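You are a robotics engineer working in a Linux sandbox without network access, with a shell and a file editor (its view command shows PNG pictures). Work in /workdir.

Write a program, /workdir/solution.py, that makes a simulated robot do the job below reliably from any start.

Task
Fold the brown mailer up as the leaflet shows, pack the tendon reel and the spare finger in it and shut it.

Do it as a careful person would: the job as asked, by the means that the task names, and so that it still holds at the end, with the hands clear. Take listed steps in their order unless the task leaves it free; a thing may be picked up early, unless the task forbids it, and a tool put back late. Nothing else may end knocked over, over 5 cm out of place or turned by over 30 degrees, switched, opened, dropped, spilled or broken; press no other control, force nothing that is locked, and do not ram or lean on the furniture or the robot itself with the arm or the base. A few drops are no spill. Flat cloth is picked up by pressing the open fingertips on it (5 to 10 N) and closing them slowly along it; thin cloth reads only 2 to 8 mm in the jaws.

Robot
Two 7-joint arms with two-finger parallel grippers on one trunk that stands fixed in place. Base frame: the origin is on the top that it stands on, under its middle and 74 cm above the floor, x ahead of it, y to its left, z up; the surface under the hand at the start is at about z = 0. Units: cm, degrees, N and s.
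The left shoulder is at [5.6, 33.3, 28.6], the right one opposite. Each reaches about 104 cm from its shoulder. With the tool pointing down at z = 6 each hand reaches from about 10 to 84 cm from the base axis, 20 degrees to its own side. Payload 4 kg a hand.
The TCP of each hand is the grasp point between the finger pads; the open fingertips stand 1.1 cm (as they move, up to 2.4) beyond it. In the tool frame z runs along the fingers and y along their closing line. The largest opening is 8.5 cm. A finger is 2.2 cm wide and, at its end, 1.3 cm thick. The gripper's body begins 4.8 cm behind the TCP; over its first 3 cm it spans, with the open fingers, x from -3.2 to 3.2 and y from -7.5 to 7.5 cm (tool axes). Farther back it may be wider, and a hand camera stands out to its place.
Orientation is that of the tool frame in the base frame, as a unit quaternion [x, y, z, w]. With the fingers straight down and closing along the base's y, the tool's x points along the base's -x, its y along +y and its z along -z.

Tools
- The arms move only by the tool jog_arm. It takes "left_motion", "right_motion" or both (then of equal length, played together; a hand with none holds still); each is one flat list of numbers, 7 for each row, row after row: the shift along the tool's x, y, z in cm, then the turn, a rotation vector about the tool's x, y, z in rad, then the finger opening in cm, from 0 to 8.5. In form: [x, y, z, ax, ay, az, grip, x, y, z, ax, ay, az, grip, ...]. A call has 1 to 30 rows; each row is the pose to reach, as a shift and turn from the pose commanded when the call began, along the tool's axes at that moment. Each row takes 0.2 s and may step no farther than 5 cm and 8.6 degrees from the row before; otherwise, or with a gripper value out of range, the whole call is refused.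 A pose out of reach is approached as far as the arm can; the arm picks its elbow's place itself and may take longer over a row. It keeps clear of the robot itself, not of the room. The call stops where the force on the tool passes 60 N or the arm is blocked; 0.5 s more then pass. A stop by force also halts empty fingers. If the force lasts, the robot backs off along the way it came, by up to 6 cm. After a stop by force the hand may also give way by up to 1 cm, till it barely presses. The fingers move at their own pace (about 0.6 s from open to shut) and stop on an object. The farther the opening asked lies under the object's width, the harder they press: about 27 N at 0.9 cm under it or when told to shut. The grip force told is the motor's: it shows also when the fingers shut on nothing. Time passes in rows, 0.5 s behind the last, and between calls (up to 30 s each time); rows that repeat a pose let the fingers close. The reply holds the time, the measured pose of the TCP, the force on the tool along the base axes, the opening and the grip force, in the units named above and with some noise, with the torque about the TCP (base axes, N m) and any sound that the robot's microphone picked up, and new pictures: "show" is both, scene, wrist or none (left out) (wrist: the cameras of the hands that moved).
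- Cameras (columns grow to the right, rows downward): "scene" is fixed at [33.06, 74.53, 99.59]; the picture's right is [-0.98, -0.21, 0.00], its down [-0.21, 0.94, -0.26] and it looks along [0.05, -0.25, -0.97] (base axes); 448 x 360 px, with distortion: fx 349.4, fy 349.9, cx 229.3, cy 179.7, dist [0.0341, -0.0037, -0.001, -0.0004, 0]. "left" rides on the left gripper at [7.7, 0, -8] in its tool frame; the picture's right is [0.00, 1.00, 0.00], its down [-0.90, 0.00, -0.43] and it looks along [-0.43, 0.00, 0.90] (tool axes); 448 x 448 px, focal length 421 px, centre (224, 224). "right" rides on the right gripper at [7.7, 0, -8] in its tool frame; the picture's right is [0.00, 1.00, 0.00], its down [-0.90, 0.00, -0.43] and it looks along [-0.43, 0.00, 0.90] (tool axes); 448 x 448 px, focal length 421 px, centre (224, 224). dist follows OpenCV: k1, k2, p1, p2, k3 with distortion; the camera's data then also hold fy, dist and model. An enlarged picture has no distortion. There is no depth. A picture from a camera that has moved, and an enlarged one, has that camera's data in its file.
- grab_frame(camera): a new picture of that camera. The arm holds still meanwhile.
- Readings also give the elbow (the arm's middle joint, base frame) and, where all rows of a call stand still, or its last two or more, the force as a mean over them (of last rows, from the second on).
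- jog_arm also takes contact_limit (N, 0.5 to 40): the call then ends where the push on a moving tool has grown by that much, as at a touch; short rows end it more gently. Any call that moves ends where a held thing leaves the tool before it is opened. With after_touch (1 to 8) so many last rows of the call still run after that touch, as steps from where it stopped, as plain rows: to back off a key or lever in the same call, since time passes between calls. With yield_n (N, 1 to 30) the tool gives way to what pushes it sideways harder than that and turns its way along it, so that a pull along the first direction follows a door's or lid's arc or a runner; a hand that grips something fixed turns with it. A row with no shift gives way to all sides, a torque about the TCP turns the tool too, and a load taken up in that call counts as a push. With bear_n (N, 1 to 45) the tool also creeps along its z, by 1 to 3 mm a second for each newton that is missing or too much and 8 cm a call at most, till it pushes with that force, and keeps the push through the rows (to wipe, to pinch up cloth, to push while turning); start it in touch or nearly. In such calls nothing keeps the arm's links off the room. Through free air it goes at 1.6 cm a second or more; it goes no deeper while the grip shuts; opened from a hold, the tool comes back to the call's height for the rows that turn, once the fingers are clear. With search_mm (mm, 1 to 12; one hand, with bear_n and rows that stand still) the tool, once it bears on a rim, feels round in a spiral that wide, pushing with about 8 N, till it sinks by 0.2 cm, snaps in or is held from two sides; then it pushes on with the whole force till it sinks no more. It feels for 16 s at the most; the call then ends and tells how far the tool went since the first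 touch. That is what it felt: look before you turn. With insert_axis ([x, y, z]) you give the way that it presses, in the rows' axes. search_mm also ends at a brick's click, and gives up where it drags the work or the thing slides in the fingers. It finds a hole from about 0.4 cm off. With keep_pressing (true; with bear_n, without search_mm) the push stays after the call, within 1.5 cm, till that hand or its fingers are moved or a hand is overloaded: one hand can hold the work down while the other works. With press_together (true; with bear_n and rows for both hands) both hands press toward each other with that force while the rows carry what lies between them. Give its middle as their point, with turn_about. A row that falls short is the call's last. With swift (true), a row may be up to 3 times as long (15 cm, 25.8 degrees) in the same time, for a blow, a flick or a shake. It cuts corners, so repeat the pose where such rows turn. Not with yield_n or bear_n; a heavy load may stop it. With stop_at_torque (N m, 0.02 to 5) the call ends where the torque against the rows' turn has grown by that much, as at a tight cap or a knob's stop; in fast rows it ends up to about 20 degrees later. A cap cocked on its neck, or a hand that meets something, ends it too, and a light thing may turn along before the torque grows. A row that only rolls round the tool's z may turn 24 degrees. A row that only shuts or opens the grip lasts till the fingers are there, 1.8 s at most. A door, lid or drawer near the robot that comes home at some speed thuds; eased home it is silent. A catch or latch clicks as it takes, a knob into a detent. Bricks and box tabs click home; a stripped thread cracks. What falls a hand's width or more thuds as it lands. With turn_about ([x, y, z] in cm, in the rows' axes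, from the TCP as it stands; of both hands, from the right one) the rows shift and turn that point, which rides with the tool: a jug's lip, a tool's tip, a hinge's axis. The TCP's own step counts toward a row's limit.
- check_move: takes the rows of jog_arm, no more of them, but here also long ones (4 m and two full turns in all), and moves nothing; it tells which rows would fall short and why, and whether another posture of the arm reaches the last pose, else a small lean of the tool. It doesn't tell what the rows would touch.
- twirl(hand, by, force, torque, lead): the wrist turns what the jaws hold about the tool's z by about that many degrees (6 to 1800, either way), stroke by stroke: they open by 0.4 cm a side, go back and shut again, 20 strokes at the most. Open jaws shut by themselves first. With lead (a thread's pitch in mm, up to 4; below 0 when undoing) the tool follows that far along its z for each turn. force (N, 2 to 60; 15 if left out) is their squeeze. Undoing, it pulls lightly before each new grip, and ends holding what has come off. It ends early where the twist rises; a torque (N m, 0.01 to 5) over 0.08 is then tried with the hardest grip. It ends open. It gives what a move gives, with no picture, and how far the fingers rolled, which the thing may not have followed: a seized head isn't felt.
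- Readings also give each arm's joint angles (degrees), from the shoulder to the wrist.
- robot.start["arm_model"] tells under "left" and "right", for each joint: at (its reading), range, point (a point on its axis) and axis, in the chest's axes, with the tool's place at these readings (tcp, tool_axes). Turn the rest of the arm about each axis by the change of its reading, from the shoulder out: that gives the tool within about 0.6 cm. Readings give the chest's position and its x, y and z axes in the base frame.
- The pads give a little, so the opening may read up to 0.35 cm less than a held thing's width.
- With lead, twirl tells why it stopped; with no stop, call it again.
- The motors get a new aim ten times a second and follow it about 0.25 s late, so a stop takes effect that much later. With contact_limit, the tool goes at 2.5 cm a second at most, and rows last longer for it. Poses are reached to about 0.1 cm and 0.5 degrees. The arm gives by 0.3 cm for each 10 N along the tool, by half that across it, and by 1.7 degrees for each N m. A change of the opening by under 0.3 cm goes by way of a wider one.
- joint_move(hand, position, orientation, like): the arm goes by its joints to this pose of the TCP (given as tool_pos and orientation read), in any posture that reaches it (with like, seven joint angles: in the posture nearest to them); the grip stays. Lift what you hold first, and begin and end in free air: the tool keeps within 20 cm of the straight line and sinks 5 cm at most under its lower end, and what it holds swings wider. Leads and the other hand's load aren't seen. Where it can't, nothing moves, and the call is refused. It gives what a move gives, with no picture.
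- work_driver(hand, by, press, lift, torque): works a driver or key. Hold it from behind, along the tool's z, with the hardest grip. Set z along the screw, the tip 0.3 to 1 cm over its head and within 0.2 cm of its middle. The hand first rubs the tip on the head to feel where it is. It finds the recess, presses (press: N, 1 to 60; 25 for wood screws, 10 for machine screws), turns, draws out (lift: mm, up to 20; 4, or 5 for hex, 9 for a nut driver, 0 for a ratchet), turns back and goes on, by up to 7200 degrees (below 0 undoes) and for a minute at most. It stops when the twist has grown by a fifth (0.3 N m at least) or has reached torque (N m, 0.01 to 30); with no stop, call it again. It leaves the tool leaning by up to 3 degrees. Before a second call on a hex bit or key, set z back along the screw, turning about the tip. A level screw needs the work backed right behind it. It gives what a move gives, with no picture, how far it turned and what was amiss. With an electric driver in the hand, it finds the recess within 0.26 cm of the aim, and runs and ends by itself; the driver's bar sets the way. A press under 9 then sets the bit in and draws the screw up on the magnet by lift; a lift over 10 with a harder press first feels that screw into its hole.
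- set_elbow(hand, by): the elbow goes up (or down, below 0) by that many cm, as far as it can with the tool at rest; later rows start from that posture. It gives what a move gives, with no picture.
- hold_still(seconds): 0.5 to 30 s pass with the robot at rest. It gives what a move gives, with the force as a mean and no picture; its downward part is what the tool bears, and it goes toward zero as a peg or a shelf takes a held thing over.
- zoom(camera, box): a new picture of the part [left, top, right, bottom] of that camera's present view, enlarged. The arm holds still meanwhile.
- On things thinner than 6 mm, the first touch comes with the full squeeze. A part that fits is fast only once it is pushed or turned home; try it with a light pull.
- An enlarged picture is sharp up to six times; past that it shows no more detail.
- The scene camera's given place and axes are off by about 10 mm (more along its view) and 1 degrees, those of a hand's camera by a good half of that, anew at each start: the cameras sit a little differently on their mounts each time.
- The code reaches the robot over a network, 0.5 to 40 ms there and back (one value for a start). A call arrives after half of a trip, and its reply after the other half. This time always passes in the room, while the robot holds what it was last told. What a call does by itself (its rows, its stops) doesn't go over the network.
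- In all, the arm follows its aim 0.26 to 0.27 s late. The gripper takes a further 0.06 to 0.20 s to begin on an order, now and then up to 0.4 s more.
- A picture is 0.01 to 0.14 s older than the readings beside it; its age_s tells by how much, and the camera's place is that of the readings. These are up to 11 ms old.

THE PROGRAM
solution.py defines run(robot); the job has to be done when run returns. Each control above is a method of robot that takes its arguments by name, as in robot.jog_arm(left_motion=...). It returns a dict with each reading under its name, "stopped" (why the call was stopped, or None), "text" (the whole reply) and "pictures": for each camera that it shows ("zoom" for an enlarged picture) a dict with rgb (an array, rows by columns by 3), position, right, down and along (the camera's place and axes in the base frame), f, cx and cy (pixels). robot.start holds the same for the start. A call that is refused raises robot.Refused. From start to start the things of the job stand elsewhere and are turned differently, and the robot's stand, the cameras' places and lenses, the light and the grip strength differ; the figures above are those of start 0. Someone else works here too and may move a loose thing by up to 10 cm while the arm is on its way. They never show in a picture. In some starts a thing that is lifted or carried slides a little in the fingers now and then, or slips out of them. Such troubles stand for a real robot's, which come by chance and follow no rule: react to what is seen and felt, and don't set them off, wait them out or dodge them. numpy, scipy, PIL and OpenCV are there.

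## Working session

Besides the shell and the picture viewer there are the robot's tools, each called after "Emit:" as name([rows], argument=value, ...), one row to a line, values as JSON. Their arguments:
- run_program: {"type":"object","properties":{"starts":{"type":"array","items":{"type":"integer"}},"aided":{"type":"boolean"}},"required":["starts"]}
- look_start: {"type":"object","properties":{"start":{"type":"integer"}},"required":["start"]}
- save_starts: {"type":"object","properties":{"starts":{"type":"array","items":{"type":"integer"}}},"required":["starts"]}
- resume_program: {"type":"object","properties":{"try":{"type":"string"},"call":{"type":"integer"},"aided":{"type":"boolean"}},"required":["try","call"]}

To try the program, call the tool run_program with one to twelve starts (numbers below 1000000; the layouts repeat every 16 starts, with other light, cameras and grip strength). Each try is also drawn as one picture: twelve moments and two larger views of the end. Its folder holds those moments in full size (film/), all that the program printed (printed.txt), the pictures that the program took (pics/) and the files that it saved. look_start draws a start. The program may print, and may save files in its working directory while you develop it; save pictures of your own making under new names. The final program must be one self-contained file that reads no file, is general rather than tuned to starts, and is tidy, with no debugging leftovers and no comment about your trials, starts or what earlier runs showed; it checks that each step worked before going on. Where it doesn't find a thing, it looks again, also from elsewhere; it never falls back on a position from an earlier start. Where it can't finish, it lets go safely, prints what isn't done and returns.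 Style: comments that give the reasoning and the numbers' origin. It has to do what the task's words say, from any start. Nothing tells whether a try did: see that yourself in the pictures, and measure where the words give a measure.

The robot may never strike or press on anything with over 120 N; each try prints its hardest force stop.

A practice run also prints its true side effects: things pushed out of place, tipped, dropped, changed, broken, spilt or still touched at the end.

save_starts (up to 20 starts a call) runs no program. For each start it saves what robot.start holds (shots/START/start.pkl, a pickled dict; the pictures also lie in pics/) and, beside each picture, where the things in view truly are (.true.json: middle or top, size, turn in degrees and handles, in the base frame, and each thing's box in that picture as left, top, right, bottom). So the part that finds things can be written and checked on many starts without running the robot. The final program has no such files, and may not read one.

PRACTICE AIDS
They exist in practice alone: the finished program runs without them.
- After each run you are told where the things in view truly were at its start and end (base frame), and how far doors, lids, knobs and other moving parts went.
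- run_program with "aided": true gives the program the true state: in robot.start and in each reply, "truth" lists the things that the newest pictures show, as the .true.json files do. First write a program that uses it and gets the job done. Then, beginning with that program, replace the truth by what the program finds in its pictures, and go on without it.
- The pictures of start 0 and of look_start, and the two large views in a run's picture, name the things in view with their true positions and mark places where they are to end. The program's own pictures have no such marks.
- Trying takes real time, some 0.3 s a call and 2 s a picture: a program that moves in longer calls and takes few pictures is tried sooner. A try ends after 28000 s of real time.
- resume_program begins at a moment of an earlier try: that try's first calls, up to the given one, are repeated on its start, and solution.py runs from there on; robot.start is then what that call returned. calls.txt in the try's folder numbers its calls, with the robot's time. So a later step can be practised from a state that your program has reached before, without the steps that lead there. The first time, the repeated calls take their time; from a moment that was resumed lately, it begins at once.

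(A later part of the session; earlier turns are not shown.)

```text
truly, parts that move: brown mailer right lid wing turns from 90 (shut) to 0 (open) degrees: 0 at the start, 0 to 0 on the way, 0 at the end; brown mailer right back ear turns from 90 (shut) to 0 (open) degrees: 0 at the start, 0 to 0 on the way, 0 at the end; brown mailer right inner wall turns from 90 (shut) to 0 (open) degrees: -0 at the start, -0 to 0.2 on the way, -0 at the end; brown mailer right wall top turns from 90 (shut) to 0 (open) degrees: -0 at the start, -0.1 to 0.1 on the way, 0 at the end; brown mailer right outer wall turns from 90 (shut) to 0 (open) degrees: -0 at the start, -0 to -0 on the way, -0 at the end; brown mailer lid turns from 90 (shut) to 0 (open) degrees: -0 at the start, -0 to -0 on the way, -0 at the end; brown mailer back wall turns from 90 (shut) to 0 (open) degrees: -0 at the start, -0 to -0 on the way, 0 at the end; brown mailer tuck flap turns from 90 (shut) to 0 (open) degrees: -0 at the start, -0 to -0 on the way, 0 at the end
Giving up: it failed time and again. Not done: raise the front wall; raise the back wall; set the back wall up

start 126: the program ran to its end; ended at 1415 s after 554 calls; force stops 0; side effects: none; picture: runs/082_start126/film.png
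truly, at the start (base frame, cm): brown mailer middle [19.0, -21.0, 0.1], turned 99.0 degrees; tendon reel middle [28.0, -43.8, 0.9], turned 81.0 degrees; brown mailer inside top [18.6, -21.1, 0.3], turned 99.0 degrees; spare finger middle [19.8, -55.6, 1.0], turned -101.0 degrees; lid middle [10.0, -77.0, 27.4], turned 90.0 degrees; silica gel jar middle [10.0, -77.0, 21.9], turned 90.0 degrees; brown mailer right front ear middle [25.3, -9.2, 0.1], turned to -0.0 degrees (shut 90.0, open 0.0); desiccant pot middle [12.0, -89.0, 17.8], turned 90.0 degrees; brown mailer front wall middle [27.1, -19.7, 0.1], turned to 0.0 degrees (shut 90.0, open 0.0); brown mailer right wall top middle [16.7, -6.1, 0.1], turned to -0.0 degrees (shut 90.0, open 0.0); brown mailer right inner wall middle [16.2, -2.9, 0.1], turned to -0.0 degrees (shut 90.0, open 0.0); brown mailer right outer wall middle [17.2, -9.4, 0.1], turned to -0.0 degrees (shut 90.0, open 0.0); brown mailer right back ear middle [9.5, -11.7, 0.1], turned to 0.0 degrees (shut 90.0, open 0.0); brown mailer left front ear middle [28.6, -30.3, 0.1], turned to -0.0 degrees (shut 90.0, open 0.0); brown mailer back wall middle [11.0, -22.3, 0.1], turned to -0.0 degrees (shut 90.0, open 0.0); brown mailer left outer wall middle [20.9, -32.6, 0.1], turned to -0.0 degrees (shut 90.0, open 0.0)
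truly, at the end (base frame, cm): brown mailer middle [18.4, -7.2, 0.1], turned -56.0 degrees; brown mailer left wall top middle [13.7, -0.2, 6.2], turned to 84.4 degrees (shut 90.0, open 0.0); brown mailer right wall top middle [23.2, -14.2, 6.2], turned to 83.8 degrees (shut 90.0, open 0.0); brown mailer lid middle [18.4, -7.2, 6.0], turned to 91.2 degrees (shut 90.0, open 0.0); brown mailer back wall middle [22.6, -4.3, 3.2], turned to 91.3 degrees (shut 90.0, open 0.0); brown mailer left lid wing middle [14.3, -0.9, 3.7], turned to 95.9 degrees (shut 90.0, open 0.0); brown mailer front wall middle [14.1, -10.1, 3.1], turned to 88.5 degrees (shut 90.0, open 0.0); brown mailer right back ear middle [25.5, -12.6, 2.9], turned to 89.5 degrees (shut 90.0, open 0.0); brown mailer left inner wall middle [13.9, -0.4, 3.3], turned to 94.9 degrees (shut 90.0, open 0.0); brown mailer tuck flap middle [14.4, -9.9, 3.1], turned to 88.4 degrees (shut 90.0, open 0.0); brown mailer left outer wall middle [13.5, 0.1, 3.2], turned to 89.6 degrees (shut 90.0, open 0.0); brown mailer right lid wing middle [22.7, -13.3, 3.7], turned to 95.9 degrees (shut 90.0, open 0.0); brown mailer right inner wall middle [23.0, -13.9, 3.3], turned to 95.5 degrees (shut 90.0, open 0.0); brown mailer right outer wall middle [23.3, -14.4, 3.2], turned to 89.6 degrees (shut 90.0, open 0.0); leaflet middle [-22.7, -26.1, 13.3], turned 95.0 degrees
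truly, parts that move: brown mailer right front ear turns from 90 (shut) to 0 (open) degrees: -0 at the start, -0.9 to 89.7 on the way, 89.4 at the end; brown mailer front wall turns from 90 (shut) to 0 (open) degrees: 0 at the start, 0 to 93.9 on the way, 88.5 at the end; brown mailer right wall top turns from 90 (shut) to 0 (open) degrees: -0 at the start, -1.1 to 84.3 on the way, 83.8 at the end; brown mailer right inner wall turns from 90 (shut) to 0 (open) degrees: -0 at the start, -0 to 108.2 on the way, 95.5 at the end; brown mailer right outer wall turns from 90 (shut) to 0 (open) degrees: -0 at the start, -2.6 to 90.2 on the way, 89.6 at the end; brown mailer right back ear turns from 90 (shut) to 0 (open) degrees: 0 at the start, -80.3 to 122.8 on the way, 89.5 at the end; brown mailer left front ear turns from 90 (shut) to 0 (open) degrees: -0 at the start, -0.9 to 89.5 on the way, 89.4 at the end; brown mailer back wall turns from 90 (shut) to 0 (open) degrees: -0 at the start, -0.2 to 141.9 on the way, 91.3 at the end
The mailer is folded, packed and shut.

start 112: the program ran to its end; ended at 1757 s after 715 calls; force stops 0; side effects: none; picture: runs/082_start112/film.png
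truly, at the start (base frame, cm): brown mailer middle [23.5, 43.9, 0.1], turned -108.0 degrees; tendon reel middle [57.8, 48.8, 0.9], turned 62.0 degrees; brown mailer inside top [23.8, 43.8, 0.3], turned -108.0 degrees; spare finger middle [43.0, 64.9, 1.0], turned -116.0 degrees; lid middle [68.6, 75.7, 27.4], turned -135.0 degrees; silica gel jar middle [68.6, 75.7, 21.9], turned -135.0 degrees; brown mailer left lid wing middle [42.0, 48.3, 0.1], turned to 0.0 degrees (shut 90.0, open 0.0); brown mailer left back ear middle [34.4, 51.5, 0.1], turned to 0.0 degrees (shut 90.0, open 0.0); brown mailer left inner wall middle [29.2, 61.3, 0.1], turned to -0.0 degrees (shut 90.0, open 0.0); brown mailer left wall top middle [28.2, 58.2, 0.1], turned to -0.0 degrees (shut 90.0, open 0.0); brown mailer left outer wall middle [27.2, 55.1, 0.1], turned to -0.0 degrees (shut 90.0, open 0.0); brown mailer lid middle [38.8, 38.8, 0.1], turned to -0.0 degrees (shut 90.0, open 0.0); brown mailer back wall middle [31.2, 41.3, 0.1], turned to -0.0 degrees (shut 90.0, open 0.0); brown mailer tuck flap middle [46.1, 36.4, 0.1], turned to -0.0 degrees (shut 90.0, open 0.0); brown mailer left front ear middle [19.2, 56.6, 0.1], turned to -0.0 degrees (shut 90.0, open 0.0); leaflet middle [61.1, 22.2, 13.3], turned -132.0 degrees
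truly, at the end (base frame, cm): brown mailer left wall top middle [38.5, 39.5, 6.2], turned to 93.2 degrees (shut 90.0, open 0.0); leaflet middle [61.1, 22.2, 13.3], turned -132.0 degrees; brown mailer left front ear middle [41.4, 39.4, 3.0], turned to 89.4 degrees (shut 90.0, open 0.0); brown mailer lid middle [38.9, 47.9, 6.0], turned to 91.2 degrees (shut 90.0, open 0.0); brown mailer left lid wing middle [38.5, 40.5, 3.7], turned to 96.0 degrees (shut 90.0, open 0.0); brown mailer front wall middle [44.1, 47.7, 3.1], turned to 89.1 degrees (shut 90.0, open 0.0); brown mailer tuck flap middle [43.8, 47.7, 3.0], turned to 88.3 degrees (shut 90.0, open 0.0); brown mailer left outer wall middle [38.5, 39.2, 3.2], turned to 89.6 degrees (shut 90.0, open 0.0); brown mailer left inner wall middle [38.5, 39.8, 3.2], turned to 86.1 degrees (shut 90.0, open 0.0); brown mailer right wall top middle [39.3, 56.4, 6.2], turned to 78.5 degrees (shut 90.0, open 0.0); brown mailer back wall middle [33.8, 48.2, 3.2], turned to 91.3 degrees (shut 90.0, open 0.0); brown mailer right inner wall middle [39.3, 56.0, 3.3], turned to 100.7 degrees (shut 90.0, open 0.0); brown mailer right outer wall middle [39.3, 56.7, 3.2], turned to 89.6 degrees (shut 90.0, open 0.0); lid middle [68.6, 75.7, 27.4], turned -135.0 degrees; silica gel jar middle [68.6, 75.7, 21.9], turned -135.0 degrees
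truly, parts that move: brown mailer left lid wing turns from 90 (shut) to 0 (open) degrees: 0 at the start, -1.8 to 172 on the way, 96 at the end; brown mailer left back ear turns from 90 (shut) to 0 (open) degrees: 0 at the start, -80.3 to 134.8 on the way, 89.5 at the end; brown mailer left inner wall turns from 90 (shut) to 0 (open) degrees: -0 at the start, -0 to 107.9 on the way, 86.1 at the end; brown mailer left wall top turns from 90 (shut) to 0 (open) degrees: -0 at the start, -0 to 95.6 on the way, 93.2 at the end; brown mailer left outer wall turns from 90 (shut) to 0 (open) degrees: -0 at the start, -1.6 to 90.4 on the way, 89.6 at the end; brown mailer lid turns from 90 (shut) to 0 (open) degrees: -0 at the start, -79.7 to 91.3 on the way, 91.2 at the end; brown mailer back wall turns from 90 (shut) to 0 (open) degrees: -0 at the start, -1.3 to 142.2 on the way, 91.3 at the end; brown mailer tuck flap turns from 90 (shut) to 0 (open) degrees: -0 at the start, -1.7 to 113.6 on the way, 88.3 at the end
The mailer is folded, packed and shut.

start 114: the program ran to its end; ended at 1107 s after 470 calls; force stops 0; side effects: none; picture: runs/082_start114/film.png
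truly, at the start (base frame, cm): brown mailer middle [27.5, 43.4, 0.1], turned -108.0 degrees; tendon reel middle [49.2, 59.3, 0.9], turned 172.0 degrees; brown mailer inside top [27.9, 43.3, 0.3], turned -108.0 degrees; spare finger middle [38.3, 64.7, 1.0], turned -44.0 degrees; leaflet middle [57.6, 15.3, 13.3], turned -138.0 degrees; brown mailer left inner wall middle [33.2, 60.8, 0.1], turned to -0.0 degrees (shut 90.0, open 0.0); brown mailer left front ear middle [23.2, 56.0, 0.1], turned to -0.0 degrees (shut 90.0, open 0.0); brown mailer left wall top middle [32.2, 57.7, 0.1], turned to -0.0 degrees (shut 90.0, open 0.0); brown mailer left outer wall middle [31.2, 54.6, 0.1], turned to -0.0 degrees (shut 90.0, open 0.0); brown mailer right lid wing middle [39.8, 28.9, 0.1], turned to 0.0 degrees (shut 90.0, open 0.0); brown mailer front wall middle [19.8, 45.9, 0.1], turned to 0.0 degrees (shut 90.0, open 0.0); brown mailer left back ear middle [38.4, 51.0, 0.1], turned to 0.0 degrees (shut 90.0, open 0.0); brown mailer right inner wall middle [21.8, 26.0, 0.1], turned to -0.0 degrees (shut 90.0, open 0.0)
truly, at the end (base frame, cm): brown mailer middle [33.2, 50.3, 0.1], turned 92.0 degrees; brown mailer left wall top middle [33.5, 41.8, 6.2], turned to 82.5 degrees (shut 90.0, open 0.0); brown mailer left front ear middle [36.4, 42.0, 3.0], turned to 89.4 degrees (shut 90.0, open 0.0); brown mailer left lid wing middle [33.4, 42.8, 3.7], turned to 96.0 degrees (shut 90.0, open 0.0); brown mailer lid middle [33.2, 50.3, 6.0], turned to 91.2 degrees (shut 90.0, open 0.0); brown mailer left inner wall middle [33.5, 42.2, 3.3], turned to 96.8 degrees (shut 90.0, open 0.0); brown mailer left outer wall middle [33.5, 41.6, 3.2], turned to 89.6 degrees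 (shut 90.0, open 0.0); brown mailer front wall middle [38.3, 50.5, 3.1], turned to 89.1 degrees (shut 90.0, open 0.0); brown mailer tuck flap middle [38.1, 50.5, 3.0], turned to 88.4 degrees (shut 90.0, open 0.0); brown mailer right wall top middle [32.8, 58.7, 6.2], turned to 84.7 degrees (shut 90.0, open 0.0); brown mailer back wall middle [28.1, 50.1, 3.2], turned to 91.3 degrees (shut 90.0, open 0.0); brown mailer right lid wing middle [32.8, 57.8, 3.7], turned to 96.0 degrees (shut 90.0, open 0.0); leaflet middle [57.6, 15.3, 13.3], turned -138.0 degrees; brown mailer right inner wall middle [32.8, 58.4, 3.3], turned to 94.6 degrees (shut 90.0, open 0.0); brown mailer right outer wall middle [32.8, 59.0, 3.2], turned to 89.6 degrees (shut 90.0, open 0.0); lid middle [68.6, 75.7, 27.4], turned -135.0 degrees
truly, parts that move: brown mailer left inner wall turns from 90 (shut) to 0 (open) degrees: -0 at the start, -0.2 to 107.8 on the way, 96.8 at the end; brown mailer left front ear turns from 90 (shut) to 0 (open) degrees: -0 at the start, -0.9 to 91.1 on the way, 89.4 at the end; brown mailer left wall top turns from 90 (shut) to 0 (open) degrees: -0 at the start, -0.2 to 83.2 on the way, 82.5 at the end; brown mailer left outer wall turns from 90 (shut) to 0 (open) degrees: -0 at the start, -0 to 90.5 on the way, 89.6 at the end; brown mailer right lid wing turns from 90 (shut) to 0 (open) degrees: 0 at the start, -6.1 to 172 on the way, 96 at the end; brown mailer front wall turns from 90 (shut) to 0 (open) degrees: 0 at the start, 0 to 90.3 on the way, 89.1 at the end; brown mailer left back ear turns from 90 (shut) to 0 (open) degrees: 0 at the start, -80.3 to 130.5 on the way, 89.5 at the end; brown mailer right inner wall turns from 90 (shut) to 0 (open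) degrees: -0 at the start, -0 to 107.7 on the way, 94.6 at the end
The mailer is folded, packed and shut.

start 122: the program ran to its end; ended at 1167 s after 477 calls; force stops 0; side effects: none; picture: runs/082_start122/film.png
truly, at the start (base frame, cm): brown mailer middle [27.9, 39.6, 0.1], turned -151.0 degrees; tendon reel middle [53.4, 45.9, 0.9], turned -89.0 degrees; brown mailer inside top [28.1, 39.3, 0.3], turned -151.0 degrees; spare finger middle [43.7, 64.9, 1.0], turned -131.0 degrees; brown mailer tuck flap middle [39.4, 18.7, 0.1], turned to -0.0 degrees (shut 90.0, open 0.0); leaflet middle [58.6, 16.8, 13.3], turned -135.0 degrees; brown mailer right lid wing middle [27.0, 20.6, 0.1], turned to 0.0 degrees (shut 90.0, open 0.0); brown mailer left outer wall middle [38.1, 45.3, 0.1], turned to -0.0 degrees (shut 90.0, open 0.0); brown mailer left wall top middle [41.0, 46.9, 0.1], turned to -0.0 degrees (shut 90.0, open 0.0); brown mailer left back ear middle [41.1, 37.8, 0.1], turned to 0.0 degrees (shut 90.0, open 0.0); brown mailer lid middle [35.7, 25.5, 0.1], turned to -0.0 degrees (shut 90.0, open 0.0); brown mailer left inner wall middle [43.9, 48.5, 0.1], turned to -0.0 degrees (shut 90.0, open 0.0); brown mailer left front ear middle [33.3, 51.8, 0.1], turned to -0.0 degrees (shut 90.0, open 0.0); brown mailer back wall middle [31.8, 32.5, 0.1], turned to -0.0 degrees (shut 90.0, open 0.0); brown mailer left lid wing middle [44.4, 30.2, 0.1], turned to 0.0 degrees (shut 90.0, open 0.0); brown mailer front wall middle [23.9, 46.7, 0.1], turned to 0.0 degrees (shut 90.0, open 0.0)
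truly, at the end (base frame, cm): brown mailer left wall top middle [36.7, 40.9, 6.2], turned to 93.8 degrees (shut 90.0, open 0.0); brown mailer left front ear middle [39.6, 41.0, 3.0], turned to 89.4 degrees (shut 90.0, open 0.0); brown mailer lid middle [36.4, 49.3, 6.0], turned to 91.2 degrees (shut 90.0, open 0.0); brown mailer left lid wing middle [36.6, 41.8, 3.7], turned to 96.3 degrees (shut 90.0, open 0.0); brown mailer left outer wall middle [36.7, 40.6, 3.2], turned to 89.6 degrees (shut 90.0, open 0.0); brown mailer left inner wall middle [36.7, 41.2, 3.2], turned to 85.5 degrees (shut 90.0, open 0.0); brown mailer front wall middle [41.6, 49.5, 3.1], turned to 89.1 degrees (shut 90.0, open 0.0); brown mailer tuck flap middle [41.4, 49.4, 3.0], turned to 88.3 degrees (shut 90.0, open 0.0); leaflet middle [58.6, 16.8, 13.3], turned -135.0 degrees; brown mailer right wall top middle [36.2, 57.7, 6.2], turned to 82.9 degrees (shut 90.0, open 0.0); brown mailer back wall middle [31.4, 49.2, 3.2], turned to 91.3 degrees (shut 90.0, open 0.0); brown mailer right lid wing middle [36.2, 56.8, 3.7], turned to 96.2 degrees (shut 90.0, open 0.0); brown mailer right inner wall middle [36.2, 57.4, 3.3], turned to 96.4 degrees (shut 90.0, open 0.0); brown mailer right outer wall middle [36.2, 58.0, 3.2], turned to 89.6 degrees (shut 90.0, open 0.0); lid middle [68.6, 75.7, 27.4], turned -135.0 degrees
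truly, parts that move: brown mailer tuck flap turns from 90 (shut) to 0 (open) degrees: -0 at the start, -3.3 to 112.2 on the way, 88.3 at the end; brown mailer right lid wing turns from 90 (shut) to 0 (open) degrees: 0 at the start, -5.2 to 172 on the way, 96.2 at the end; brown mailer left outer wall turns from 90 (shut) to 0 (open) degrees: -0 at the start, -0.4 to 90.4 on the way, 89.6 at the end; brown mailer left wall top turns from 90 (shut) to 0 (open) degrees: -0 at the start, -0.9 to 95.8 on the way, 93.8 at the end; brown mailer left back ear turns from 90 (shut) to 0 (open) degrees: 0 at the start, -80.3 to 130.3 on the way, 89.5 at the end; brown mailer lid turns from 90 (shut) to 0 (open) degrees: -0 at the start, -77.6 to 91.3 on the way, 91.2 at the end; brown mailer left inner wall turns from 90 (shut) to 0 (open) degrees: -0 at the start, -0 to 109.8 on the way, 85.5 at the end; brown mailer left front ear turns from 90 (shut) to 0 (open) degrees: -0 at the start, -1 to 90 on the way, 89.4 at the end
The mailer is folded, packed and shut.

start 127: the program ran to its end; ended at 1210 s after 513 calls; force stops 0; side effects: none; picture: runs/082_start127/film.png
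truly, at the start (base frame, cm): brown mailer middle [28.1, 41.9, 0.1], turned -109.0 degrees; tendon reel middle [53.7, 51.0, 0.9], turned 12.0 degrees; brown mailer inside top [28.5, 41.7, 0.3], turned -109.0 degrees; spare finger middle [45.7, 66.3, 1.0], turned 177.0 degrees; brown mailer left back ear middle [39.0, 49.4, 0.1], turned to 0.0 degrees (shut 90.0, open 0.0); brown mailer left outer wall middle [31.8, 53.0, 0.1], turned to -0.0 degrees (shut 90.0, open 0.0); brown mailer left lid wing middle [46.6, 46.1, 0.1], turned to 0.0 degrees (shut 90.0, open 0.0); brown mailer left wall top middle [32.9, 56.1, 0.1], turned to -0.0 degrees (shut 90.0, open 0.0); brown mailer back wall middle [35.8, 39.3, 0.1], turned to -0.0 degrees (shut 90.0, open 0.0); brown mailer left inner wall middle [33.9, 59.2, 0.1], turned to -0.0 degrees (shut 90.0, open 0.0); brown mailer lid middle [43.4, 36.7, 0.1], turned to -0.0 degrees (shut 90.0, open 0.0); brown mailer left front ear middle [23.9, 54.5, 0.1], turned to -0.0 degrees (shut 90.0, open 0.0); brown mailer front wall middle [20.4, 44.5, 0.1], turned to 0.0 degrees (shut 90.0, open 0.0); brown mailer tuck flap middle [50.7, 34.3, 0.1], turned to -0.0 degrees (shut 90.0, open 0.0); brown mailer right back ear middle [32.2, 29.2, 0.1], turned to 0.0 degrees (shut 90.0, open 0.0); leaflet middle [61.9, 21.8, 13.3], turned -141.0 degrees
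truly, at the end (base frame, cm): brown mailer middle [40.2, 49.9, 0.1], turned 90.0 degrees; brown mailer right wall top middle [40.2, 58.3, 6.2], turned to 85.9 degrees (shut 90.0, open 0.0); brown mailer lid middle [40.2, 49.9, 6.0], turned to 91.2 degrees (shut 90.0, open 0.0); brown mailer back wall middle [35.1, 49.9, 3.2], turned to 91.3 degrees (shut 90.0, open 0.0); brown mailer right back ear middle [37.4, 58.3, 2.9], turned to 89.5 degrees (shut 90.0, open 0.0); brown mailer right lid wing middle [40.1, 57.4, 3.7], turned to 95.3 degrees (shut 90.0, open 0.0); brown mailer right inner wall middle [40.2, 58.0, 3.3], turned to 93.4 degrees (shut 90.0, open 0.0); brown mailer right outer wall middle [40.2, 58.6, 3.2], turned to 89.6 degrees (shut 90.0, open 0.0); brown mailer left wall top middle [40.2, 41.4, 6.2], turned to 83.2 degrees (shut 90.0, open 0.0); brown mailer left inner wall middle [40.2, 41.7, 3.3], turned to 96.1 degrees (shut 90.0, open 0.0); brown mailer front wall middle [45.4, 49.9, 3.1], turned to 89.0 degrees (shut 90.0, open 0.0); brown mailer left outer wall middle [40.2, 41.1, 3.2], turned to 89.6 degrees (shut 90.0, open 0.0); leaflet middle [61.9, 21.8, 13.3], turned -141.0 degrees
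truly, parts that move: brown mailer left back ear turns from 90 (shut) to 0 (open) degrees: 0 at the start, -80.3 to 133 on the way, 89.5 at the end; brown mailer left outer wall turns from 90 (shut) to 0 (open) degrees: -0 at the start, -0 to 90.5 on the way, 89.6 at the end; brown mailer left lid wing turns from 90 (shut) to 0 (open) degrees: 0 at the start, -1 to 172 on the way, 96.2 at the end; brown mailer left wall top turns from 90 (shut) to 0 (open) degrees: -0 at the start, -0 to 83.8 on the way, 83.2 at the end; brown mailer back wall turns from 90 (shut) to 0 (open) degrees: -0 at the start, -0.2 to 141.4 on the way, 91.3 at the end; brown mailer left inner wall turns from 90 (shut) to 0 (open) degrees: -0 at the start, -0 to 108.8 on the way, 96.1 at the end; brown mailer lid turns from 90 (shut) to 0 (open) degrees: -0 at the start, -79.2 to 92.7 on the way, 91.2 at the end; brown mailer left front ear turns from 90 (shut) to 0 (open) degrees: -0 at the start, -1 to 91.1 on the way, 89.4 at the end
The mailer is folded, packed and shut.

start 123: the program ran to its end; ended at 1708 s after 527 calls; force stops 0; side effects: none; picture: runs/082_start123/film.png
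truly, at the start (base frame, cm): brown mailer middle [24.4, 33.0, 0.1], turned -64.0 degrees; tendon reel middle [29.9, 56.1, 0.9], turned 11.0 degrees; brown mailer inside top [24.7, 33.2, 0.3], turned -64.0 degrees; spare finger middle [46.9, 53.6, 1.0], turned -49.0 degrees; leaflet middle [47.5, 7.9, 13.3], turned -124.0 degrees; brown mailer lid middle [38.9, 40.2, 0.1], turned to -0.0 degrees (shut 90.0, open 0.0); brown mailer tuck flap middle [45.7, 43.6, 0.1], turned to -0.0 degrees (shut 90.0, open 0.0); brown mailer left lid wing middle [34.5, 49.2, 0.1], turned to 0.0 degrees (shut 90.0, open 0.0); brown mailer right inner wall middle [32.5, 16.7, 0.1], turned to -0.0 degrees (shut 90.0, open 0.0); lid middle [61.5, 68.6, 27.4], turned -135.0 degrees; brown mailer back wall middle [31.7, 36.7, 0.1], turned to -0.0 degrees (shut 90.0, open 0.0); brown mailer left back ear middle [26.8, 46.1, 0.1], turned to 0.0 degrees (shut 90.0, open 0.0); brown mailer right wall top middle [31.1, 19.5, 0.1], turned to -0.0 degrees (shut 90.0, open 0.0); silica gel jar middle [61.5, 68.6, 21.9], turned -135.0 degrees; brown mailer right lid wing middle [43.3, 31.3, 0.1], turned to 0.0 degrees (shut 90.0, open 0.0); brown mailer right outer wall middle [29.6, 22.5, 0.1], turned to -0.0 degrees (shut 90.0, open 0.0)
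truly, at the end (base frame, cm): brown mailer middle [27.0, 17.1, 0.1], turned 10.0 degrees; tendon reel middle [27.6, 18.8, 1.1], turned -56.0 degrees; brown mailer inside top [26.9, 17.5, 0.3], turned 10.0 degrees; spare finger middle [46.9, 53.6, 1.0], turned -49.0 degrees; lid middle [61.5, 68.6, 27.4], turned -135.0 degrees; silica gel jar middle [61.5, 68.6, 21.9], turned -135.0 degrees; brown mailer left lid wing middle [15.6, 24.6, 9.6], turned to 0.1 degrees (shut 90.0, open 0.0); brown mailer left wall top middle [18.6, 15.7, 6.2], turned to 82.8 degrees (shut 90.0, open 0.0); brown mailer tuck flap middle [24.5, 31.8, 14.7], turned to -0.5 degrees (shut 90.0, open 0.0); brown mailer right lid wing middle [35.3, 27.9, 9.6], turned to -1.1 degrees (shut 90.0, open 0.0); brown mailer lid middle [25.4, 26.2, 9.6], turned to -42.8 degrees (shut 90.0, open 0.0); brown mailer left inner wall middle [19.0, 15.7, 3.3], turned to 96.5 degrees (shut 90.0, open 0.0); brown mailer left outer wall middle [18.4, 15.6, 3.2], turned to 89.6 degrees (shut 90.0, open 0.0); brown mailer front wall middle [27.8, 12.0, 3.1], turned to 90.1 degrees (shut 90.0, open 0.0); brown mailer back wall middle [26.1, 22.4, 3.2], turned to 85.6 degrees (shut 90.0, open 0.0); brown mailer right wall top middle [35.3, 18.5, 6.2], turned to 84.6 degrees (shut 90.0, open 0.0)
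truly, parts that move: brown mailer lid turns from 90 (shut) to 0 (open) degrees: -0 at the start, -79.5 to 35.7 on the way, -42.8 at the end; brown mailer tuck flap turns from 90 (shut) to 0 (open) degrees: -0 at the start, -1.7 to 7.3 on the way, -0.5 at the end; brown mailer left lid wing turns from 90 (shut) to 0 (open) degrees: 0 at the start, 0 to 0.1 on the way, 0.1 at the end; brown mailer right inner wall turns from 90 (shut) to 0 (open) degrees: -0 at the start, -0.3 to 107.8 on the way, 94.7 at the end; brown mailer back wall turns from 90 (shut) to 0 (open) degrees: -0 at the start, -0.3 to 167.1 on the way, 85.6 at the end; brown mailer left back ear turns from 90 (shut) to 0 (open) degrees: 0 at the start, -45.7 to 131.2 on the way, 89.4 at the end; brown mailer right wall top turns from 90 (shut) to 0 (open) degrees: -0 at the start, -0.9 to 85.3 on the way, 84.6 at the end; brown mailer right lid wing turns from 90 (shut) to 0 (open) degrees: 0 at the start, -1.7 to 1.5 on the way, -1.1 at the end
Giving up: it failed time and again. Not done: pack the spare finger; bend the left lid wing; bend the right l

start 120: the program ran to its end; ended at 1149 s after 502 calls; force stops 0; side effects: none; picture: runs/082_start120/film.png
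truly, at the start (base frame, cm): brown mailer middle [21.5, 45.5, 0.1], turned -120.0 degrees; tendon reel middle [47.4, 50.9, 0.9], turned -120.0 degrees; brown mailer inside top [21.9, 45.3, 0.3], turned -120.0 degrees; spare finger middle [42.9, 65.3, 1.0], turned 176.0 degrees; leaflet middle [51.0, 6.7, 13.3], turned -138.0 degrees; brown mailer left lid wing middle [40.5, 46.1, 0.1], turned to 0.0 degrees (shut 90.0, open 0.0); brown mailer left back ear middle [33.8, 50.8, 0.1], turned to 0.0 degrees (shut 90.0, open 0.0); brown mailer lid middle [35.5, 37.5, 0.1], turned to -0.0 degrees (shut 90.0, open 0.0); brown mailer back wall middle [28.6, 41.5, 0.1], turned to -0.0 degrees (shut 90.0, open 0.0); brown mailer left outer wall middle [27.4, 55.7, 0.1], turned to -0.0 degrees (shut 90.0, open 0.0); brown mailer left wall top middle [29.0, 58.6, 0.1], turned to -0.0 degrees (shut 90.0, open 0.0); lid middle [65.1, 72.1, 27.4], turned -135.0 degrees; brown mailer left inner wall middle [30.6, 61.4, 0.1], turned to -0.0 degrees (shut 90.0, open 0.0); brown mailer tuck flap middle [42.2, 33.6, 0.1], turned to -0.0 degrees (shut 90.0, open 0.0); silica gel jar middle [65.1, 72.1, 21.9], turned -135.0 degrees; brown mailer left front ear middle [19.9, 58.8, 0.1], turned to -0.0 degrees (shut 90.0, open 0.0)
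truly, at the end (base frame, cm): brown mailer middle [36.0, 50.7, 0.1], turned 92.0 degrees; lid middle [65.1, 72.1, 27.4], turned -135.0 degrees; silica gel jar middle [65.1, 72.1, 21.9], turned -135.0 degrees; brown mailer right wall top middle [35.7, 59.1, 6.2], turned to 92.5 degrees (shut 90.0, open 0.0); brown mailer right front ear middle [38.7, 59.2, 3.0], turned to 89.4 degrees (shut 90.0, open 0.0); brown mailer lid middle [36.0, 50.7, 6.0], turned to 91.1 degrees (shut 90.0, open 0.0); brown mailer right lid wing middle [35.7, 58.2, 3.7], turned to 95.4 degrees (shut 90.0, open 0.0); brown mailer front wall middle [41.2, 50.8, 3.1], turned to 89.1 degrees (shut 90.0, open 0.0); brown mailer right outer wall middle [35.7, 59.4, 3.2], turned to 89.6 degrees (shut 90.0, open 0.0); brown mailer right inner wall middle [35.8, 58.8, 3.2], turned to 86.8 degrees (shut 90.0, open 0.0); brown mailer tuck flap middle [40.9, 50.8, 3.1], turned to 88.4 degrees (shut 90.0, open 0.0); leaflet middle [51.0, 6.7, 13.3], turned -138.0 degrees; brown mailer left wall top middle [36.3, 42.2, 6.2], turned to 94.3 degrees (shut 90.0, open 0.0); brown mailer back wall middle [31.0, 50.5, 3.2], turned to 91.3 degrees (shut 90.0, open 0.0); brown mailer left inner wall middle [36.3, 42.6, 3.2], turned to 85.0 degrees (shut 90.0, open 0.0); desiccant pot middle [72.1, 82.0, 17.8], turned -135.0 degrees
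truly, parts that move: brown mailer left lid wing turns from 90 (shut) to 0 (open) degrees: 0 at the start, 0 to 172 on the way, 95.7 at the end; brown mailer left back ear turns from 90 (shut) to 0 (open) degrees: 0 at the start, -80.3 to 138.7 on the way, 89.5 at the end; brown mailer lid turns from 90 (shut) to 0 (open) degrees: -0 at the start, -77.6 to 91.3 on the way, 91.1 at the end; brown mailer back wall turns from 90 (shut) to 0 (open) degrees: -0 at the start, -0.1 to 140.3 on the way, 91.3 at the end; brown mailer left outer wall turns from 90 (shut) to 0 (open) degrees: -0 at the start, -0.1 to 90.4 on the way, 89.6 at the end; brown mailer left wall top turns from 90 (shut) to 0 (open) degrees: -0 at the start, -1 to 95.7 on the way, 94.3 at the end; brown mailer left inner wall turns from 90 (shut) to 0 (open) degrees: -0 at the start, -0 to 109.7 on the way, 85 at the end; brown mailer tuck flap turns from 90 (shut) to 0 (open) degrees: -0 at the start, -2.1 to 118.9 on the way, 88.4 at the end
The mailer is folded, packed and shut.

start 121: the program ran to its end; ended at 1264 s after 549 calls; force stops 1, the hardest at 60 N; side effects: none; picture: runs/082_start121/film.png
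truly, at the start (base frame, cm): brown mailer middle [26.4, 39.6, 0.1], turned -158.0 degrees; tendon reel middle [55.7, 57.7, 0.9], turned -153.0 degrees; brown mailer inside top [26.6, 39.2, 0.3], turned -158.0 degrees; spare finger middle [52.3, 42.0, 1.0], turned 34.0 degrees; silica gel jar middle [68.6, 75.7, 21.9], turned -135.0 degrees; brown mailer left inner wall middle [43.4, 46.5, 0.1], turned to -0.0 degrees (shut 90.0, open 0.0); brown mailer left wall top middle [40.4, 45.3, 0.1], turned to -0.0 degrees (shut 90.0, open 0.0); brown mailer left outer wall middle [37.3, 44.0, 0.1], turned to -0.0 degrees (shut 90.0, open 0.0); brown mailer left front ear middle [33.3, 51.0, 0.1], turned to -0.0 degrees (shut 90.0, open 0.0); brown mailer left back ear middle [39.3, 36.2, 0.1], turned to 0.0 degrees (shut 90.0, open 0.0); leaflet middle [59.7, 15.3, 13.3], turned -138.0 degrees; brown mailer tuck flap middle [35.5, 17.5, 0.1], turned to -0.0 degrees (shut 90.0, open 0.0); brown mailer front wall middle [23.4, 47.1, 0.1], turned to 0.0 degrees (shut 90.0, open 0.0); brown mailer left lid wing middle [41.8, 28.3, 0.1], turned to 0.0 degrees (shut 90.0, open 0.0); brown mailer back wall middle [29.5, 32.0, 0.1], turned to -0.0 degrees (shut 90.0, open 0.0); brown mailer lid middle [32.6, 24.6, 0.1], turned to -0.0 degrees (shut 90.0, open 0.0)
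truly, at the end (base frame, cm): brown mailer left wall top middle [35.9, 42.3, 6.2], turned to 93.3 degrees (shut 90.0, open 0.0); brown mailer left front ear middle [38.9, 42.4, 3.0], turned to 89.4 degrees (shut 90.0, open 0.0); brown mailer lid middle [35.6, 50.7, 6.0], turned to 91.2 degrees (shut 90.0, open 0.0); brown mailer left lid wing middle [35.8, 43.2, 3.7], turned to 96.1 degrees (shut 90.0, open 0.0); brown mailer left outer wall middle [35.9, 42.0, 3.2], turned to 89.6 degrees (shut 90.0, open 0.0); brown mailer left inner wall middle [35.9, 42.6, 3.2], turned to 86.0 degrees (shut 90.0, open 0.0); brown mailer front wall middle [40.8, 50.9, 3.1], turned to 89.1 degrees (shut 90.0, open 0.0); brown mailer tuck flap middle [40.5, 50.9, 3.0], turned to 88.4 degrees (shut 90.0, open 0.0); brown mailer right wall top middle [35.2, 59.2, 6.2], turned to 92.1 degrees (shut 90.0, open 0.0); brown mailer back wall middle [30.5, 50.5, 3.2], turned to 91.3 degrees (shut 90.0, open 0.0); brown mailer right lid wing middle [35.2, 58.2, 3.7], turned to 96.0 degrees (shut 90.0, open 0.0); brown mailer right inner wall middle [35.3, 58.8, 3.2], turned to 87.2 degrees (shut 90.0, open 0.0); leaflet middle [59.7, 15.3, 13.3], turned -138.0 degrees; brown mailer right outer wall middle [35.2, 59.4, 3.2], turned to 89.6 degrees (shut 90.0, open 0.0); silica gel jar middle [68.6, 75.7, 21.9], turned -135.0 degrees
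truly, parts that move: brown mailer left inner wall turns from 90 (shut) to 0 (open) degrees: -0 at the start, -0 to 108.1 on the way, 86 at the end; brown mailer left wall top turns from 90 (shut) to 0 (open) degrees: -0 at the start, -0 to 94 on the way, 93.3 at the end; brown mailer left outer wall turns from 90 (shut) to 0 (open) degrees: -0 at the start, -2.1 to 90.6 on the way, 89.6 at the end; brown mailer left front ear turns from 90 (shut) to 0 (open) degrees: -0 at the start, -0.9 to 91.3 on the way, 89.4 at the end; brown mailer left back ear turns from 90 (shut) to 0 (open) degrees: 0 at the start, -80.3 to 130.5 on the way, 89.5 at the end; brown mailer tuck flap turns from 90 (shut) to 0 (open) degrees: -0 at the start, -1 to 116.8 on the way, 88.4 at the end; brown mailer front wall turns from 90 (shut) to 0 (open) degrees: 0 at the start, 0 to 90.8 on the way, 89.1 at the end; brown mailer left lid wing turns from 90 (shut) to 0 (open) degrees: 0 at the start, -2.2 to 172 on the way, 96.1 at the end
The mailer is folded, packed and shut.

start 118: the program ran to its end; ended at 1328 s after 565 calls; force stops 0; side effects: none; picture: runs/082_start118/film.png
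truly, at the start (base frame, cm): brown mailer middle [28.7, 44.7, 0.1], turned -84.0 degrees; tendon reel middle [58.1, 48.9, 0.9], turned -175.0 degrees; brown mailer inside top [29.1, 44.7, 0.3], turned -84.0 degrees; spare finger middle [49.9, 63.7, 1.0], turned -88.0 degrees; brown mailer lid middle [44.8, 46.3, 0.1], turned to -0.0 degrees (shut 90.0, open 0.0); brown mailer tuck flap middle [52.4, 47.0, 0.1], turned to -0.0 degrees (shut 90.0, open 0.0); brown mailer left lid wing middle [43.9, 56.2, 0.1], turned to 0.0 degrees (shut 90.0, open 0.0); leaflet middle [53.2, 13.4, 13.3], turned -126.0 degrees; brown mailer back wall middle [36.9, 45.5, 0.1], turned to -0.0 degrees (shut 90.0, open 0.0); brown mailer left back ear middle [35.6, 56.1, 0.1], turned to 0.0 degrees (shut 90.0, open 0.0); brown mailer right lid wing middle [45.9, 36.4, 0.1], turned to 0.0 degrees (shut 90.0, open 0.0); lid middle [68.6, 75.7, 27.4], turned -135.0 degrees; silica gel jar middle [68.6, 75.7, 21.9], turned -135.0 degrees; brown mailer right back ear middle [37.7, 34.8, 0.1], turned to 0.0 degrees (shut 90.0, open 0.0); brown mailer left outer wall middle [27.6, 56.4, 0.1], turned to -0.0 degrees (shut 90.0, open 0.0); brown mailer left wall top middle [27.2, 59.6, 0.1], turned to -0.0 degrees (shut 90.0, open 0.0)
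truly, at the end (base frame, cm): brown mailer middle [33.6, 37.9, 0.1], turned 64.0 degrees; tendon reel middle [58.1, 48.9, 0.9], turned -175.0 degrees; brown mailer inside top [33.3, 38.1, 0.3], turned 64.0 degrees; spare finger middle [49.9, 63.7, 1.0], turned -88.0 degrees; brown mailer right wall top middle [37.3, 45.5, 6.2], turned to 82.3 degrees (shut 90.0, open 0.0); brown mailer right lid wing middle [29.3, 51.0, 9.5], turned to 0.0 degrees (shut 90.0, open 0.0); brown mailer right inner wall middle [37.1, 45.2, 3.3], turned to 96.9 degrees (shut 90.0, open 0.0); brown mailer right outer wall middle [37.4, 45.8, 3.2], turned to 89.6 degrees (shut 90.0, open 0.0); brown mailer lid middle [25.1, 42.0, 9.5], turned to -41.5 degrees (shut 90.0, open 0.0); brown mailer right back ear middle [34.4, 46.9, 3.2], turned to 89.4 degrees (shut 90.0, open 0.0); brown mailer tuck flap middle [19.9, 44.4, 14.6], turned to -0.1 degrees (shut 90.0, open 0.0); brown mailer front wall middle [38.3, 35.7, 3.1], turned to 89.3 degrees (shut 90.0, open 0.0); brown mailer left inner wall middle [29.5, 29.3, 6.2], turned to 67.8 degrees (shut 90.0, open 0.0); brown mailer left wall top middle [28.3, 26.7, 5.2], turned to 45.6 degrees (shut 90.0, open 0.0); brown mailer left lid wing middle [20.7, 33.0, 9.5], turned to -0.3 degrees (shut 90.0, open 0.0); brown mailer back wall middle [28.7, 40.3, 3.1], turned to 83.6 degrees (shut 90.0, open 0.0)
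truly, parts that move: brown mailer lid turns from 90 (shut) to 0 (open) degrees: -0 at the start, -78.3 to 35.9 on the way, -41.5 at the end; brown mailer tuck flap turns from 90 (shut) to 0 (open) degrees: -0 at the start, -0.3 to 4.4 on the way, -0.1 at the end; brown mailer left lid wing turns from 90 (shut) to 0 (open) degrees: 0 at the start, -1 to 0.3 on the way, -0.3 at the end; brown mailer back wall turns from 90 (shut) to 0 (open) degrees: -0 at the start, -1.1 to 136.1 on the way, 83.6 at the end; brown mailer left back ear turns from 90 (shut) to 0 (open) degrees: 0 at the start, -80.3 to 134.2 on the way, 86.7 at the end; brown mailer right lid wing turns from 90 (shut) to 0 (open) degrees: 0 at the start, 0 to 0.1 on the way, 0 at the end; brown mailer right back ear turns from 90 (shut) to 0 (open) degrees: 0 at the start, -80.3 to 121.3 on the way, 89.4 at the end; brown mailer left outer wall turns from 90 (shut) to 0 (open) degrees: -0 at the start, -1.9 to 90.4 on the way, 51.4 at the end
Giving up: it failed time and again. Not done: roll in and lock the left side; pack the tendon reel; pack the
```

```bash
cd /workdir; for s in 125 117 124 126 112 114 122 127 123 120 121 118; do echo "== $s"; grep -E "PRINT|helper|thud|TROUBLE|CRASH" runs/082_start$s/log.txt | cut -c1-170 | head -n 22; done
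```

```text
== 125
 144s c72   TROUBLE no place where the hands can do it
 155s c77 PRINT Trying again to raise the front wall: no place where the hands can do it.
 199s c94   TROUBLE no place where the hands can do it
 208s c99 PRINT Trying again to raise the front wall: no place where the hands can do it.
 718s c297   TROUBLE no place where the hands can do it
 738s c305 PRINT Trying again to fold in the right back ear: no place where the hands can do it.
1085s c440 PRINT Trying again to roll in and lock the left side: it did not stay.
1125s c460 PRINT Trying again to press the left tab home: it did not stay.
1149s c471 PRINT Trying again to press the left tab home: it did not stay.
1285s c524 == helper: roll in and lock the left side
1309s c532   TROUBLE the card has been moved
1317s c537 PRINT Trying again to roll in and lock the left side: the card has been moved.
1686s c680 PRINT The mailer is folded, packed and shut.
== 117
 657s c293 == helper: set the back wall square
1257s c531 PRINT The mailer is folded, packed and shut.
== 124
 185s c94    heard ['heard: thud']
 185s c94   TROUBLE the left hand was stopped on its way: stopped in row 29 (left hand): the held thing left the tool; the commanded pose is now the measured one
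 196s c101 PRINT Trying again to raise the front wall: the left hand was stopped on its way: stopped in row 29 (left hand): the held thing left the tool; the commanded po
 239s c121   TROUBLE no place where the hands can do it
 244s c125 PRINT Trying again to raise the front wall: no place where the hands can do it.
 289s c148   TROUBLE no place where the hands can do it
 295s c155 PRINT Trying again to raise the front wall: no place where the hands can do it.
 295s c155   TROUBLE no place where the hands can do it
 307s c162 PRINT Trying again to raise the front wall: no place where the hands can do it.
 307s c162   TROUBLE no place where the hands can do it
 318s c169 PRINT Trying again to raise the front wall: no place where the hands can do it.
 318s c169   TROUBLE no place where the hands can do it
 329s c176 PRINT Trying again to raise the front wall: no place where the hands can do it.
 329s c176   TROUBLE no place where the hands can do it
 340s c183 PRINT Trying again to raise the front wall: no place where the hands can do it.
 340s c183   TROUBLE no place where the hands can do it
 351s c190 PRINT Trying again to raise the front wall: no place where the hands can do it.
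 351s c190   TROUBLE no place where the hands can do it
 363s c197 PRINT Trying again to raise the front wall: no place where the hands can do it.
 363s c197   TROUBLE no place where the hands can do it
 373s c204 PRINT Trying again to raise the front wall: no place where the hands can do it.
 373s c204 PRINT Giving up: it failed time and again. Not done: raise the front wall; raise the back wall; set the back wall upright; fold in the left back ear; fold in t
== 126
 496s c219   TROUBLE the card has been moved
 502s c223 PRINT Trying again to fold in the right back ear: the card has been moved.
 608s c265 == helper: set the back wall square
1064s c429   TROUBLE no place where the hands can do it
1077s c438 PRINT Trying again to pack the spare finger: no place where the hands can do it.
1414s c553 PRINT The mailer is folded, packed and shut.
== 112
 550s c252 == helper: set the back wall square
 590s c269 PRINT Trying again to set the back wall square: it did not stay.
 590s c269 == helper: set the back wall square
 759s c333 PRINT Trying again to roll in and lock the right side: it did not stay.
 759s c333 == helper: set the back wall square
 839s c368   TROUBLE the card has been moved
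 846s c372 PRINT Trying again to roll in and lock the right side: the card has been moved.
 944s c407 PRINT Trying again to roll in and lock the right side: it did not stay.
 944s c407 == helper: set the back wall square
1044s c445 PRINT Trying again to roll in and lock the right side: it did not stay.
1044s c445 == helper: set the back wall square
1142s c481 PRINT Trying again to roll in and lock the right side: it did not stay.
1188s c493 PRINT Trying again to roll in and lock the right side: it did not stay.
1188s c493 == helper: set the back wall square
1757s c714 PRINT The mailer is folded, packed and shut.
== 114
 554s c245 == helper: set the back wall square
1107s c469 PRINT The mailer is folded, packed and shut.
== 122
 695s c315 PRINT Trying again to roll in and lock the left side: it did not stay.
1167s c476 PRINT The mailer is folded, packed and shut.
== 127
 583s c262 == helper: set the back wall square
1154s c488 PRINT Trying again to shut the lid: it did not stay.
1210s c512 PRINT The mailer is folded, packed and shut.
== 123
 157s c87   TROUBLE no hand can get at the spare finger
 176s c92 PRINT Trying again to raise the back wall: no hand can get at the spare finger.
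 523s c236   TROUBLE the card has been moved
 529s c240 PRINT Trying again to fold in the right back ear: the card has been moved.
 680s c301 == helper: set the back wall square
1007s c412   TROUBLE no hand can get at the spare finger
1037s c420 PRINT Trying again to pack the spare finger: no hand can get at the spare finger.
1075s c422   TROUBLE no hand can get at the spare finger
1112s c431 PRINT Trying again to pack the spare finger: no hand can get at the spare finger.
1161s c434   TROUBLE no hand can get at the spare finger
1186s c443 PRINT Trying again to pack the spare finger: no hand can get at the spare finger.
1226s c445   TROUBLE no hand can get at the spare finger
1255s c454 PRINT Trying again to pack the spare finger: no hand can get at the spare finger.
1306s c457   TROUBLE no hand can get at the spare finger
1331s c466 PRINT Trying again to pack the spare finger: no hand can get at the spare finger.
1363s c468   TROUBLE no hand can get at the spare finger
1403s c477 PRINT Trying again to pack the spare finger: no hand can get at the spare finger.
1445s c479   TROUBLE no hand can get at the spare finger
1470s c488 PRINT Trying again to pack the spare finger: no hand can get at the spare finger.
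1530s c491   TROUBLE no hand can get at the spare finger
1560s c500 PRINT Trying again to pack the spare finger: no hand can get at the spare finger.
1609s c503   TROUBLE no hand can get at the spare finger
== 120
 717s c331 PRINT Trying again to roll in and lock the left side: it did not stay.
 762s c343 PRINT Trying again to roll in and lock the left side: it did not stay.
 839s c377   TROUBLE the jaws missed the spare finger
 853s c386 PRINT Trying again to pack the spare finger: the jaws missed the spare finger.
1149s c501 PRINT The mailer is folded, packed and shut.
== 121
 231s c121   TROUBLE the edge slipped off the finger
 250s c132 PRINT Trying again to raise the back wall: the edge slipped off the finger.
 890s c404 PRINT Trying again to roll in and lock the left side: it did not stay.
1264s c548 PRINT The mailer is folded, packed and shut.
== 118
 269s c146   TROUBLE the edge slipped off the finger
 290s c158 PRINT Trying again to raise the back wall: the edge slipped off the finger.
 332s c179   TROUBLE the edge slipped off the finger
 351s c191 PRINT Trying again to raise the back wall: the edge slipped off the finger.
 514s c253   TROUBLE the card has been moved
 522s c257 PRINT Trying again to fold in the left back ear: the card has been moved.
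 907s c434 PRINT Trying again to roll in and lock the left side: it did not stay.
 948s c447 PRINT Trying again to roll in and lock the left side: it did not stay.
 995s c461 PRINT Trying again to roll in and lock the left side: it did not stay.
1038s c475 PRINT Trying again to roll in and lock the left side: it did not stay.
1084s c491 PRINT Trying again to roll in and lock the left side: it did not stay.
1131s c505 PRINT Trying again to roll in and lock the left side: it did not stay.
1178s c519 PRINT Trying again to roll in and lock the left side: it did not stay.
1226s c533 PRINT Trying again to roll in and lock the left side: it did not stay.
1270s c546 PRINT Trying again to roll in and lock the left side: it did not stay.
1319s c561 PRINT Trying again to roll in and lock the left side: it did not stay.
1319s c561 PRINT Giving up: it failed time and again. Not done: roll in and lock the left side; pack the tendon reel; pack the spare finger; bend the left lid wing; bend 
```

```bash
cd /workdir; grep -v "no route" runs/082_start124/log.txt | cut -c1-200 | head -n 90
```

```text
  98s c67 survey [ 17.59  20.   -75.3 ] [0. 0. 0.] Table(yaw=-135.0, low=array([-66.5, -26. ]), high=array([45.5, 43.5])) [  47.9     7.7  -129.53] [(array([ 27.06,  46.97, -85.27]), array([0., 0., 0.
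  98s c67 == 0 raise the front wall [185s] [ 17.6  20.  -75.3]
  98s c67   set aside spare finger
 106s c69   item spare finger [ 27.04  46.87 -84.78] 1.00 [0. 0. 0.]
 138s c78   touch True z 3.27 of 3.33 [-0.5 -0.1 -0.2] [ 0.3 -0.5  1.3]
 145s c84   item spare finger [ 29.88 -15.11  43.49] 1.00 [0. 0. 0.]
 145s c84   now at [ 29.88 -15.11  43.49] 15.8
 145s c84   set aside tendon reel
 154s c87   item tendon reel [40.   41.92  0.  ] 0.96 [0. 0. 0.]
 185s c94    heard ['heard: thud']
 185s c94    stop: stopped in row 29 (left hand): the held thing left the tool; the commanded pose is now the measured one
 185s c94   TROUBLE the left hand was stopped on its way: stopped in row 29 (left hand): the held thing left the tool; the commanded pose is now the measured one
 196s c101   find1 prior [0. 0. 0.] err [0. 0. 0.] 0.98/0.06 fw=-2 
 196s c101   NOT DONE
 196s c101 PRINT Trying again to raise the front wall: the left hand was stopped on its way: stopped in row 29 (left hand): the held thing left the tool; the commanded pose is now the measured one.
 200s c103   item tendon reel [ 21.34 -11.86   0.  ] 0.93 [0. 0. 0.]
 203s c105   item tendon reel [ 21.29 -11.86   0.  ] 0.94 [0. 0. 0.]
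 203s c105   slide 13.0 [ 17.65  20.03 -75.37] [ 24.65  30.03 -75.37]
 211s c108   glance2 prior [0. 0. 0.] fit [0. 0. 0.] 1.00/0.14 free 0.98 
 218s c112   hold right flap [17.7  0.   0. ] lean 0 g 6.41
 239s c121   find3 prior [0. 0. 0.] err [0. 0. 0.] 0.29/0.10 0.99/0.06  
 239s c121   TROUBLE no place where the hands can do it
 244s c125   find4 prior [0. 0. 0.] err [0. 0. 0.] 0.97/0.05 fw=-1 b=0 
 244s c125   NOT DONE
 244s c125 PRINT Trying again to raise the front wall: no place where the hands can do it.
 244s c125   slide 8.0 [ 21.    26.19 -72.07] [ 26.    32.19 -72.07]
 260s c130   glance5 prior [0. 0. 0.] fit [0. 0. 0.] 1.00/0.18 free 1.00 
 268s c135   hold right flap [17.7  0.   0.2] lean 0 g 5.45
 282s c141    elbow right 7.8 from furniture, 6.3 off
 285s c145    elbow right 7.9 from furniture, 4.4 off
 289s c148   find6 prior [0. 0. 0.] err [0. 0. 0.] 1.00/0.06  
 289s c148   TROUBLE no place where the hands can do it
 295s c155   find7 prior [0. 0. 0.] err [0. 0. 0.] 0.97/0.05 fw=-0 b=0 
 295s c155   NOT DONE
 295s c155 PRINT Trying again to raise the front wall: no place where the hands can do it.
 295s c155   TROUBLE no place where the hands can do it
 307s c162   find8 prior [0. 0. 0.] err [0. 0. 0.] 0.98/0.05 fw=-1 b=0 
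 307s c162   NOT DONE
 307s c162 PRINT Trying again to raise the front wall: no place where the hands can do it.
 307s c162   TROUBLE no place where the hands can do it
 318s c169   find9 prior [0. 0. 0.] err [0. 0. 0.] 0.98/0.05 fw=-1 b=0 
 318s c169   NOT DONE
 318s c169 PRINT Trying again to raise the front wall: no place where the hands can do it.
 318s c169   TROUBLE no place where the hands can do it
 329s c176   find10 prior [0. 0. 0.] err [0. 0. 0.] 0.97/0.05 fw=1 b=0 
 329s c176   NOT DONE
 329s c176 PRINT Trying again to raise the front wall: no place where the hands can do it.
 329s c176   TROUBLE no place where the hands can do it
 340s c183   find11 prior [0. 0. 0.] err [0. 0. 0.] 0.97/0.05 fw=-1 b=0 
 340s c183   NOT DONE
 340s c183 PRINT Trying again to raise the front wall: no place where the hands can do it.
 340s c183   TROUBLE no place where the hands can do it
 351s c190   find12 prior [0. 0. 0.] err [0. 0. 0.] 0.98/0.05 fw=0 b=0 
 351s c190   NOT DONE
 351s c190 PRINT Trying again to raise the front wall: no place where the hands can do it.
 351s c190   TROUBLE no place where the hands can do it
 363s c197   find13 prior [0. 0. 0.] err [0. 0. 0.] 0.98/0.05 fw=0 b=0 
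 363s c197   NOT DONE
 363s c197 PRINT Trying again to raise the front wall: no place where the hands can do it.
 363s c197   TROUBLE no place where the hands can do it
 373s c204   find14 prior [0. 0. 0.] err [0. 0. 0.] 0.98/0.05 fw=0 b=0 
 373s c204   NOT DONE
 373s c204 PRINT Trying again to raise the front wall: no place where the hands can do it.
 373s c204 PRINT Giving up: it failed time and again. Not done: raise the front wall; raise the back wall; set the back wall upright; fold in the left back ear; fold in the left front ear; fold in the
 373s c204 end [768s, cpu 95, 461 MB] 
```

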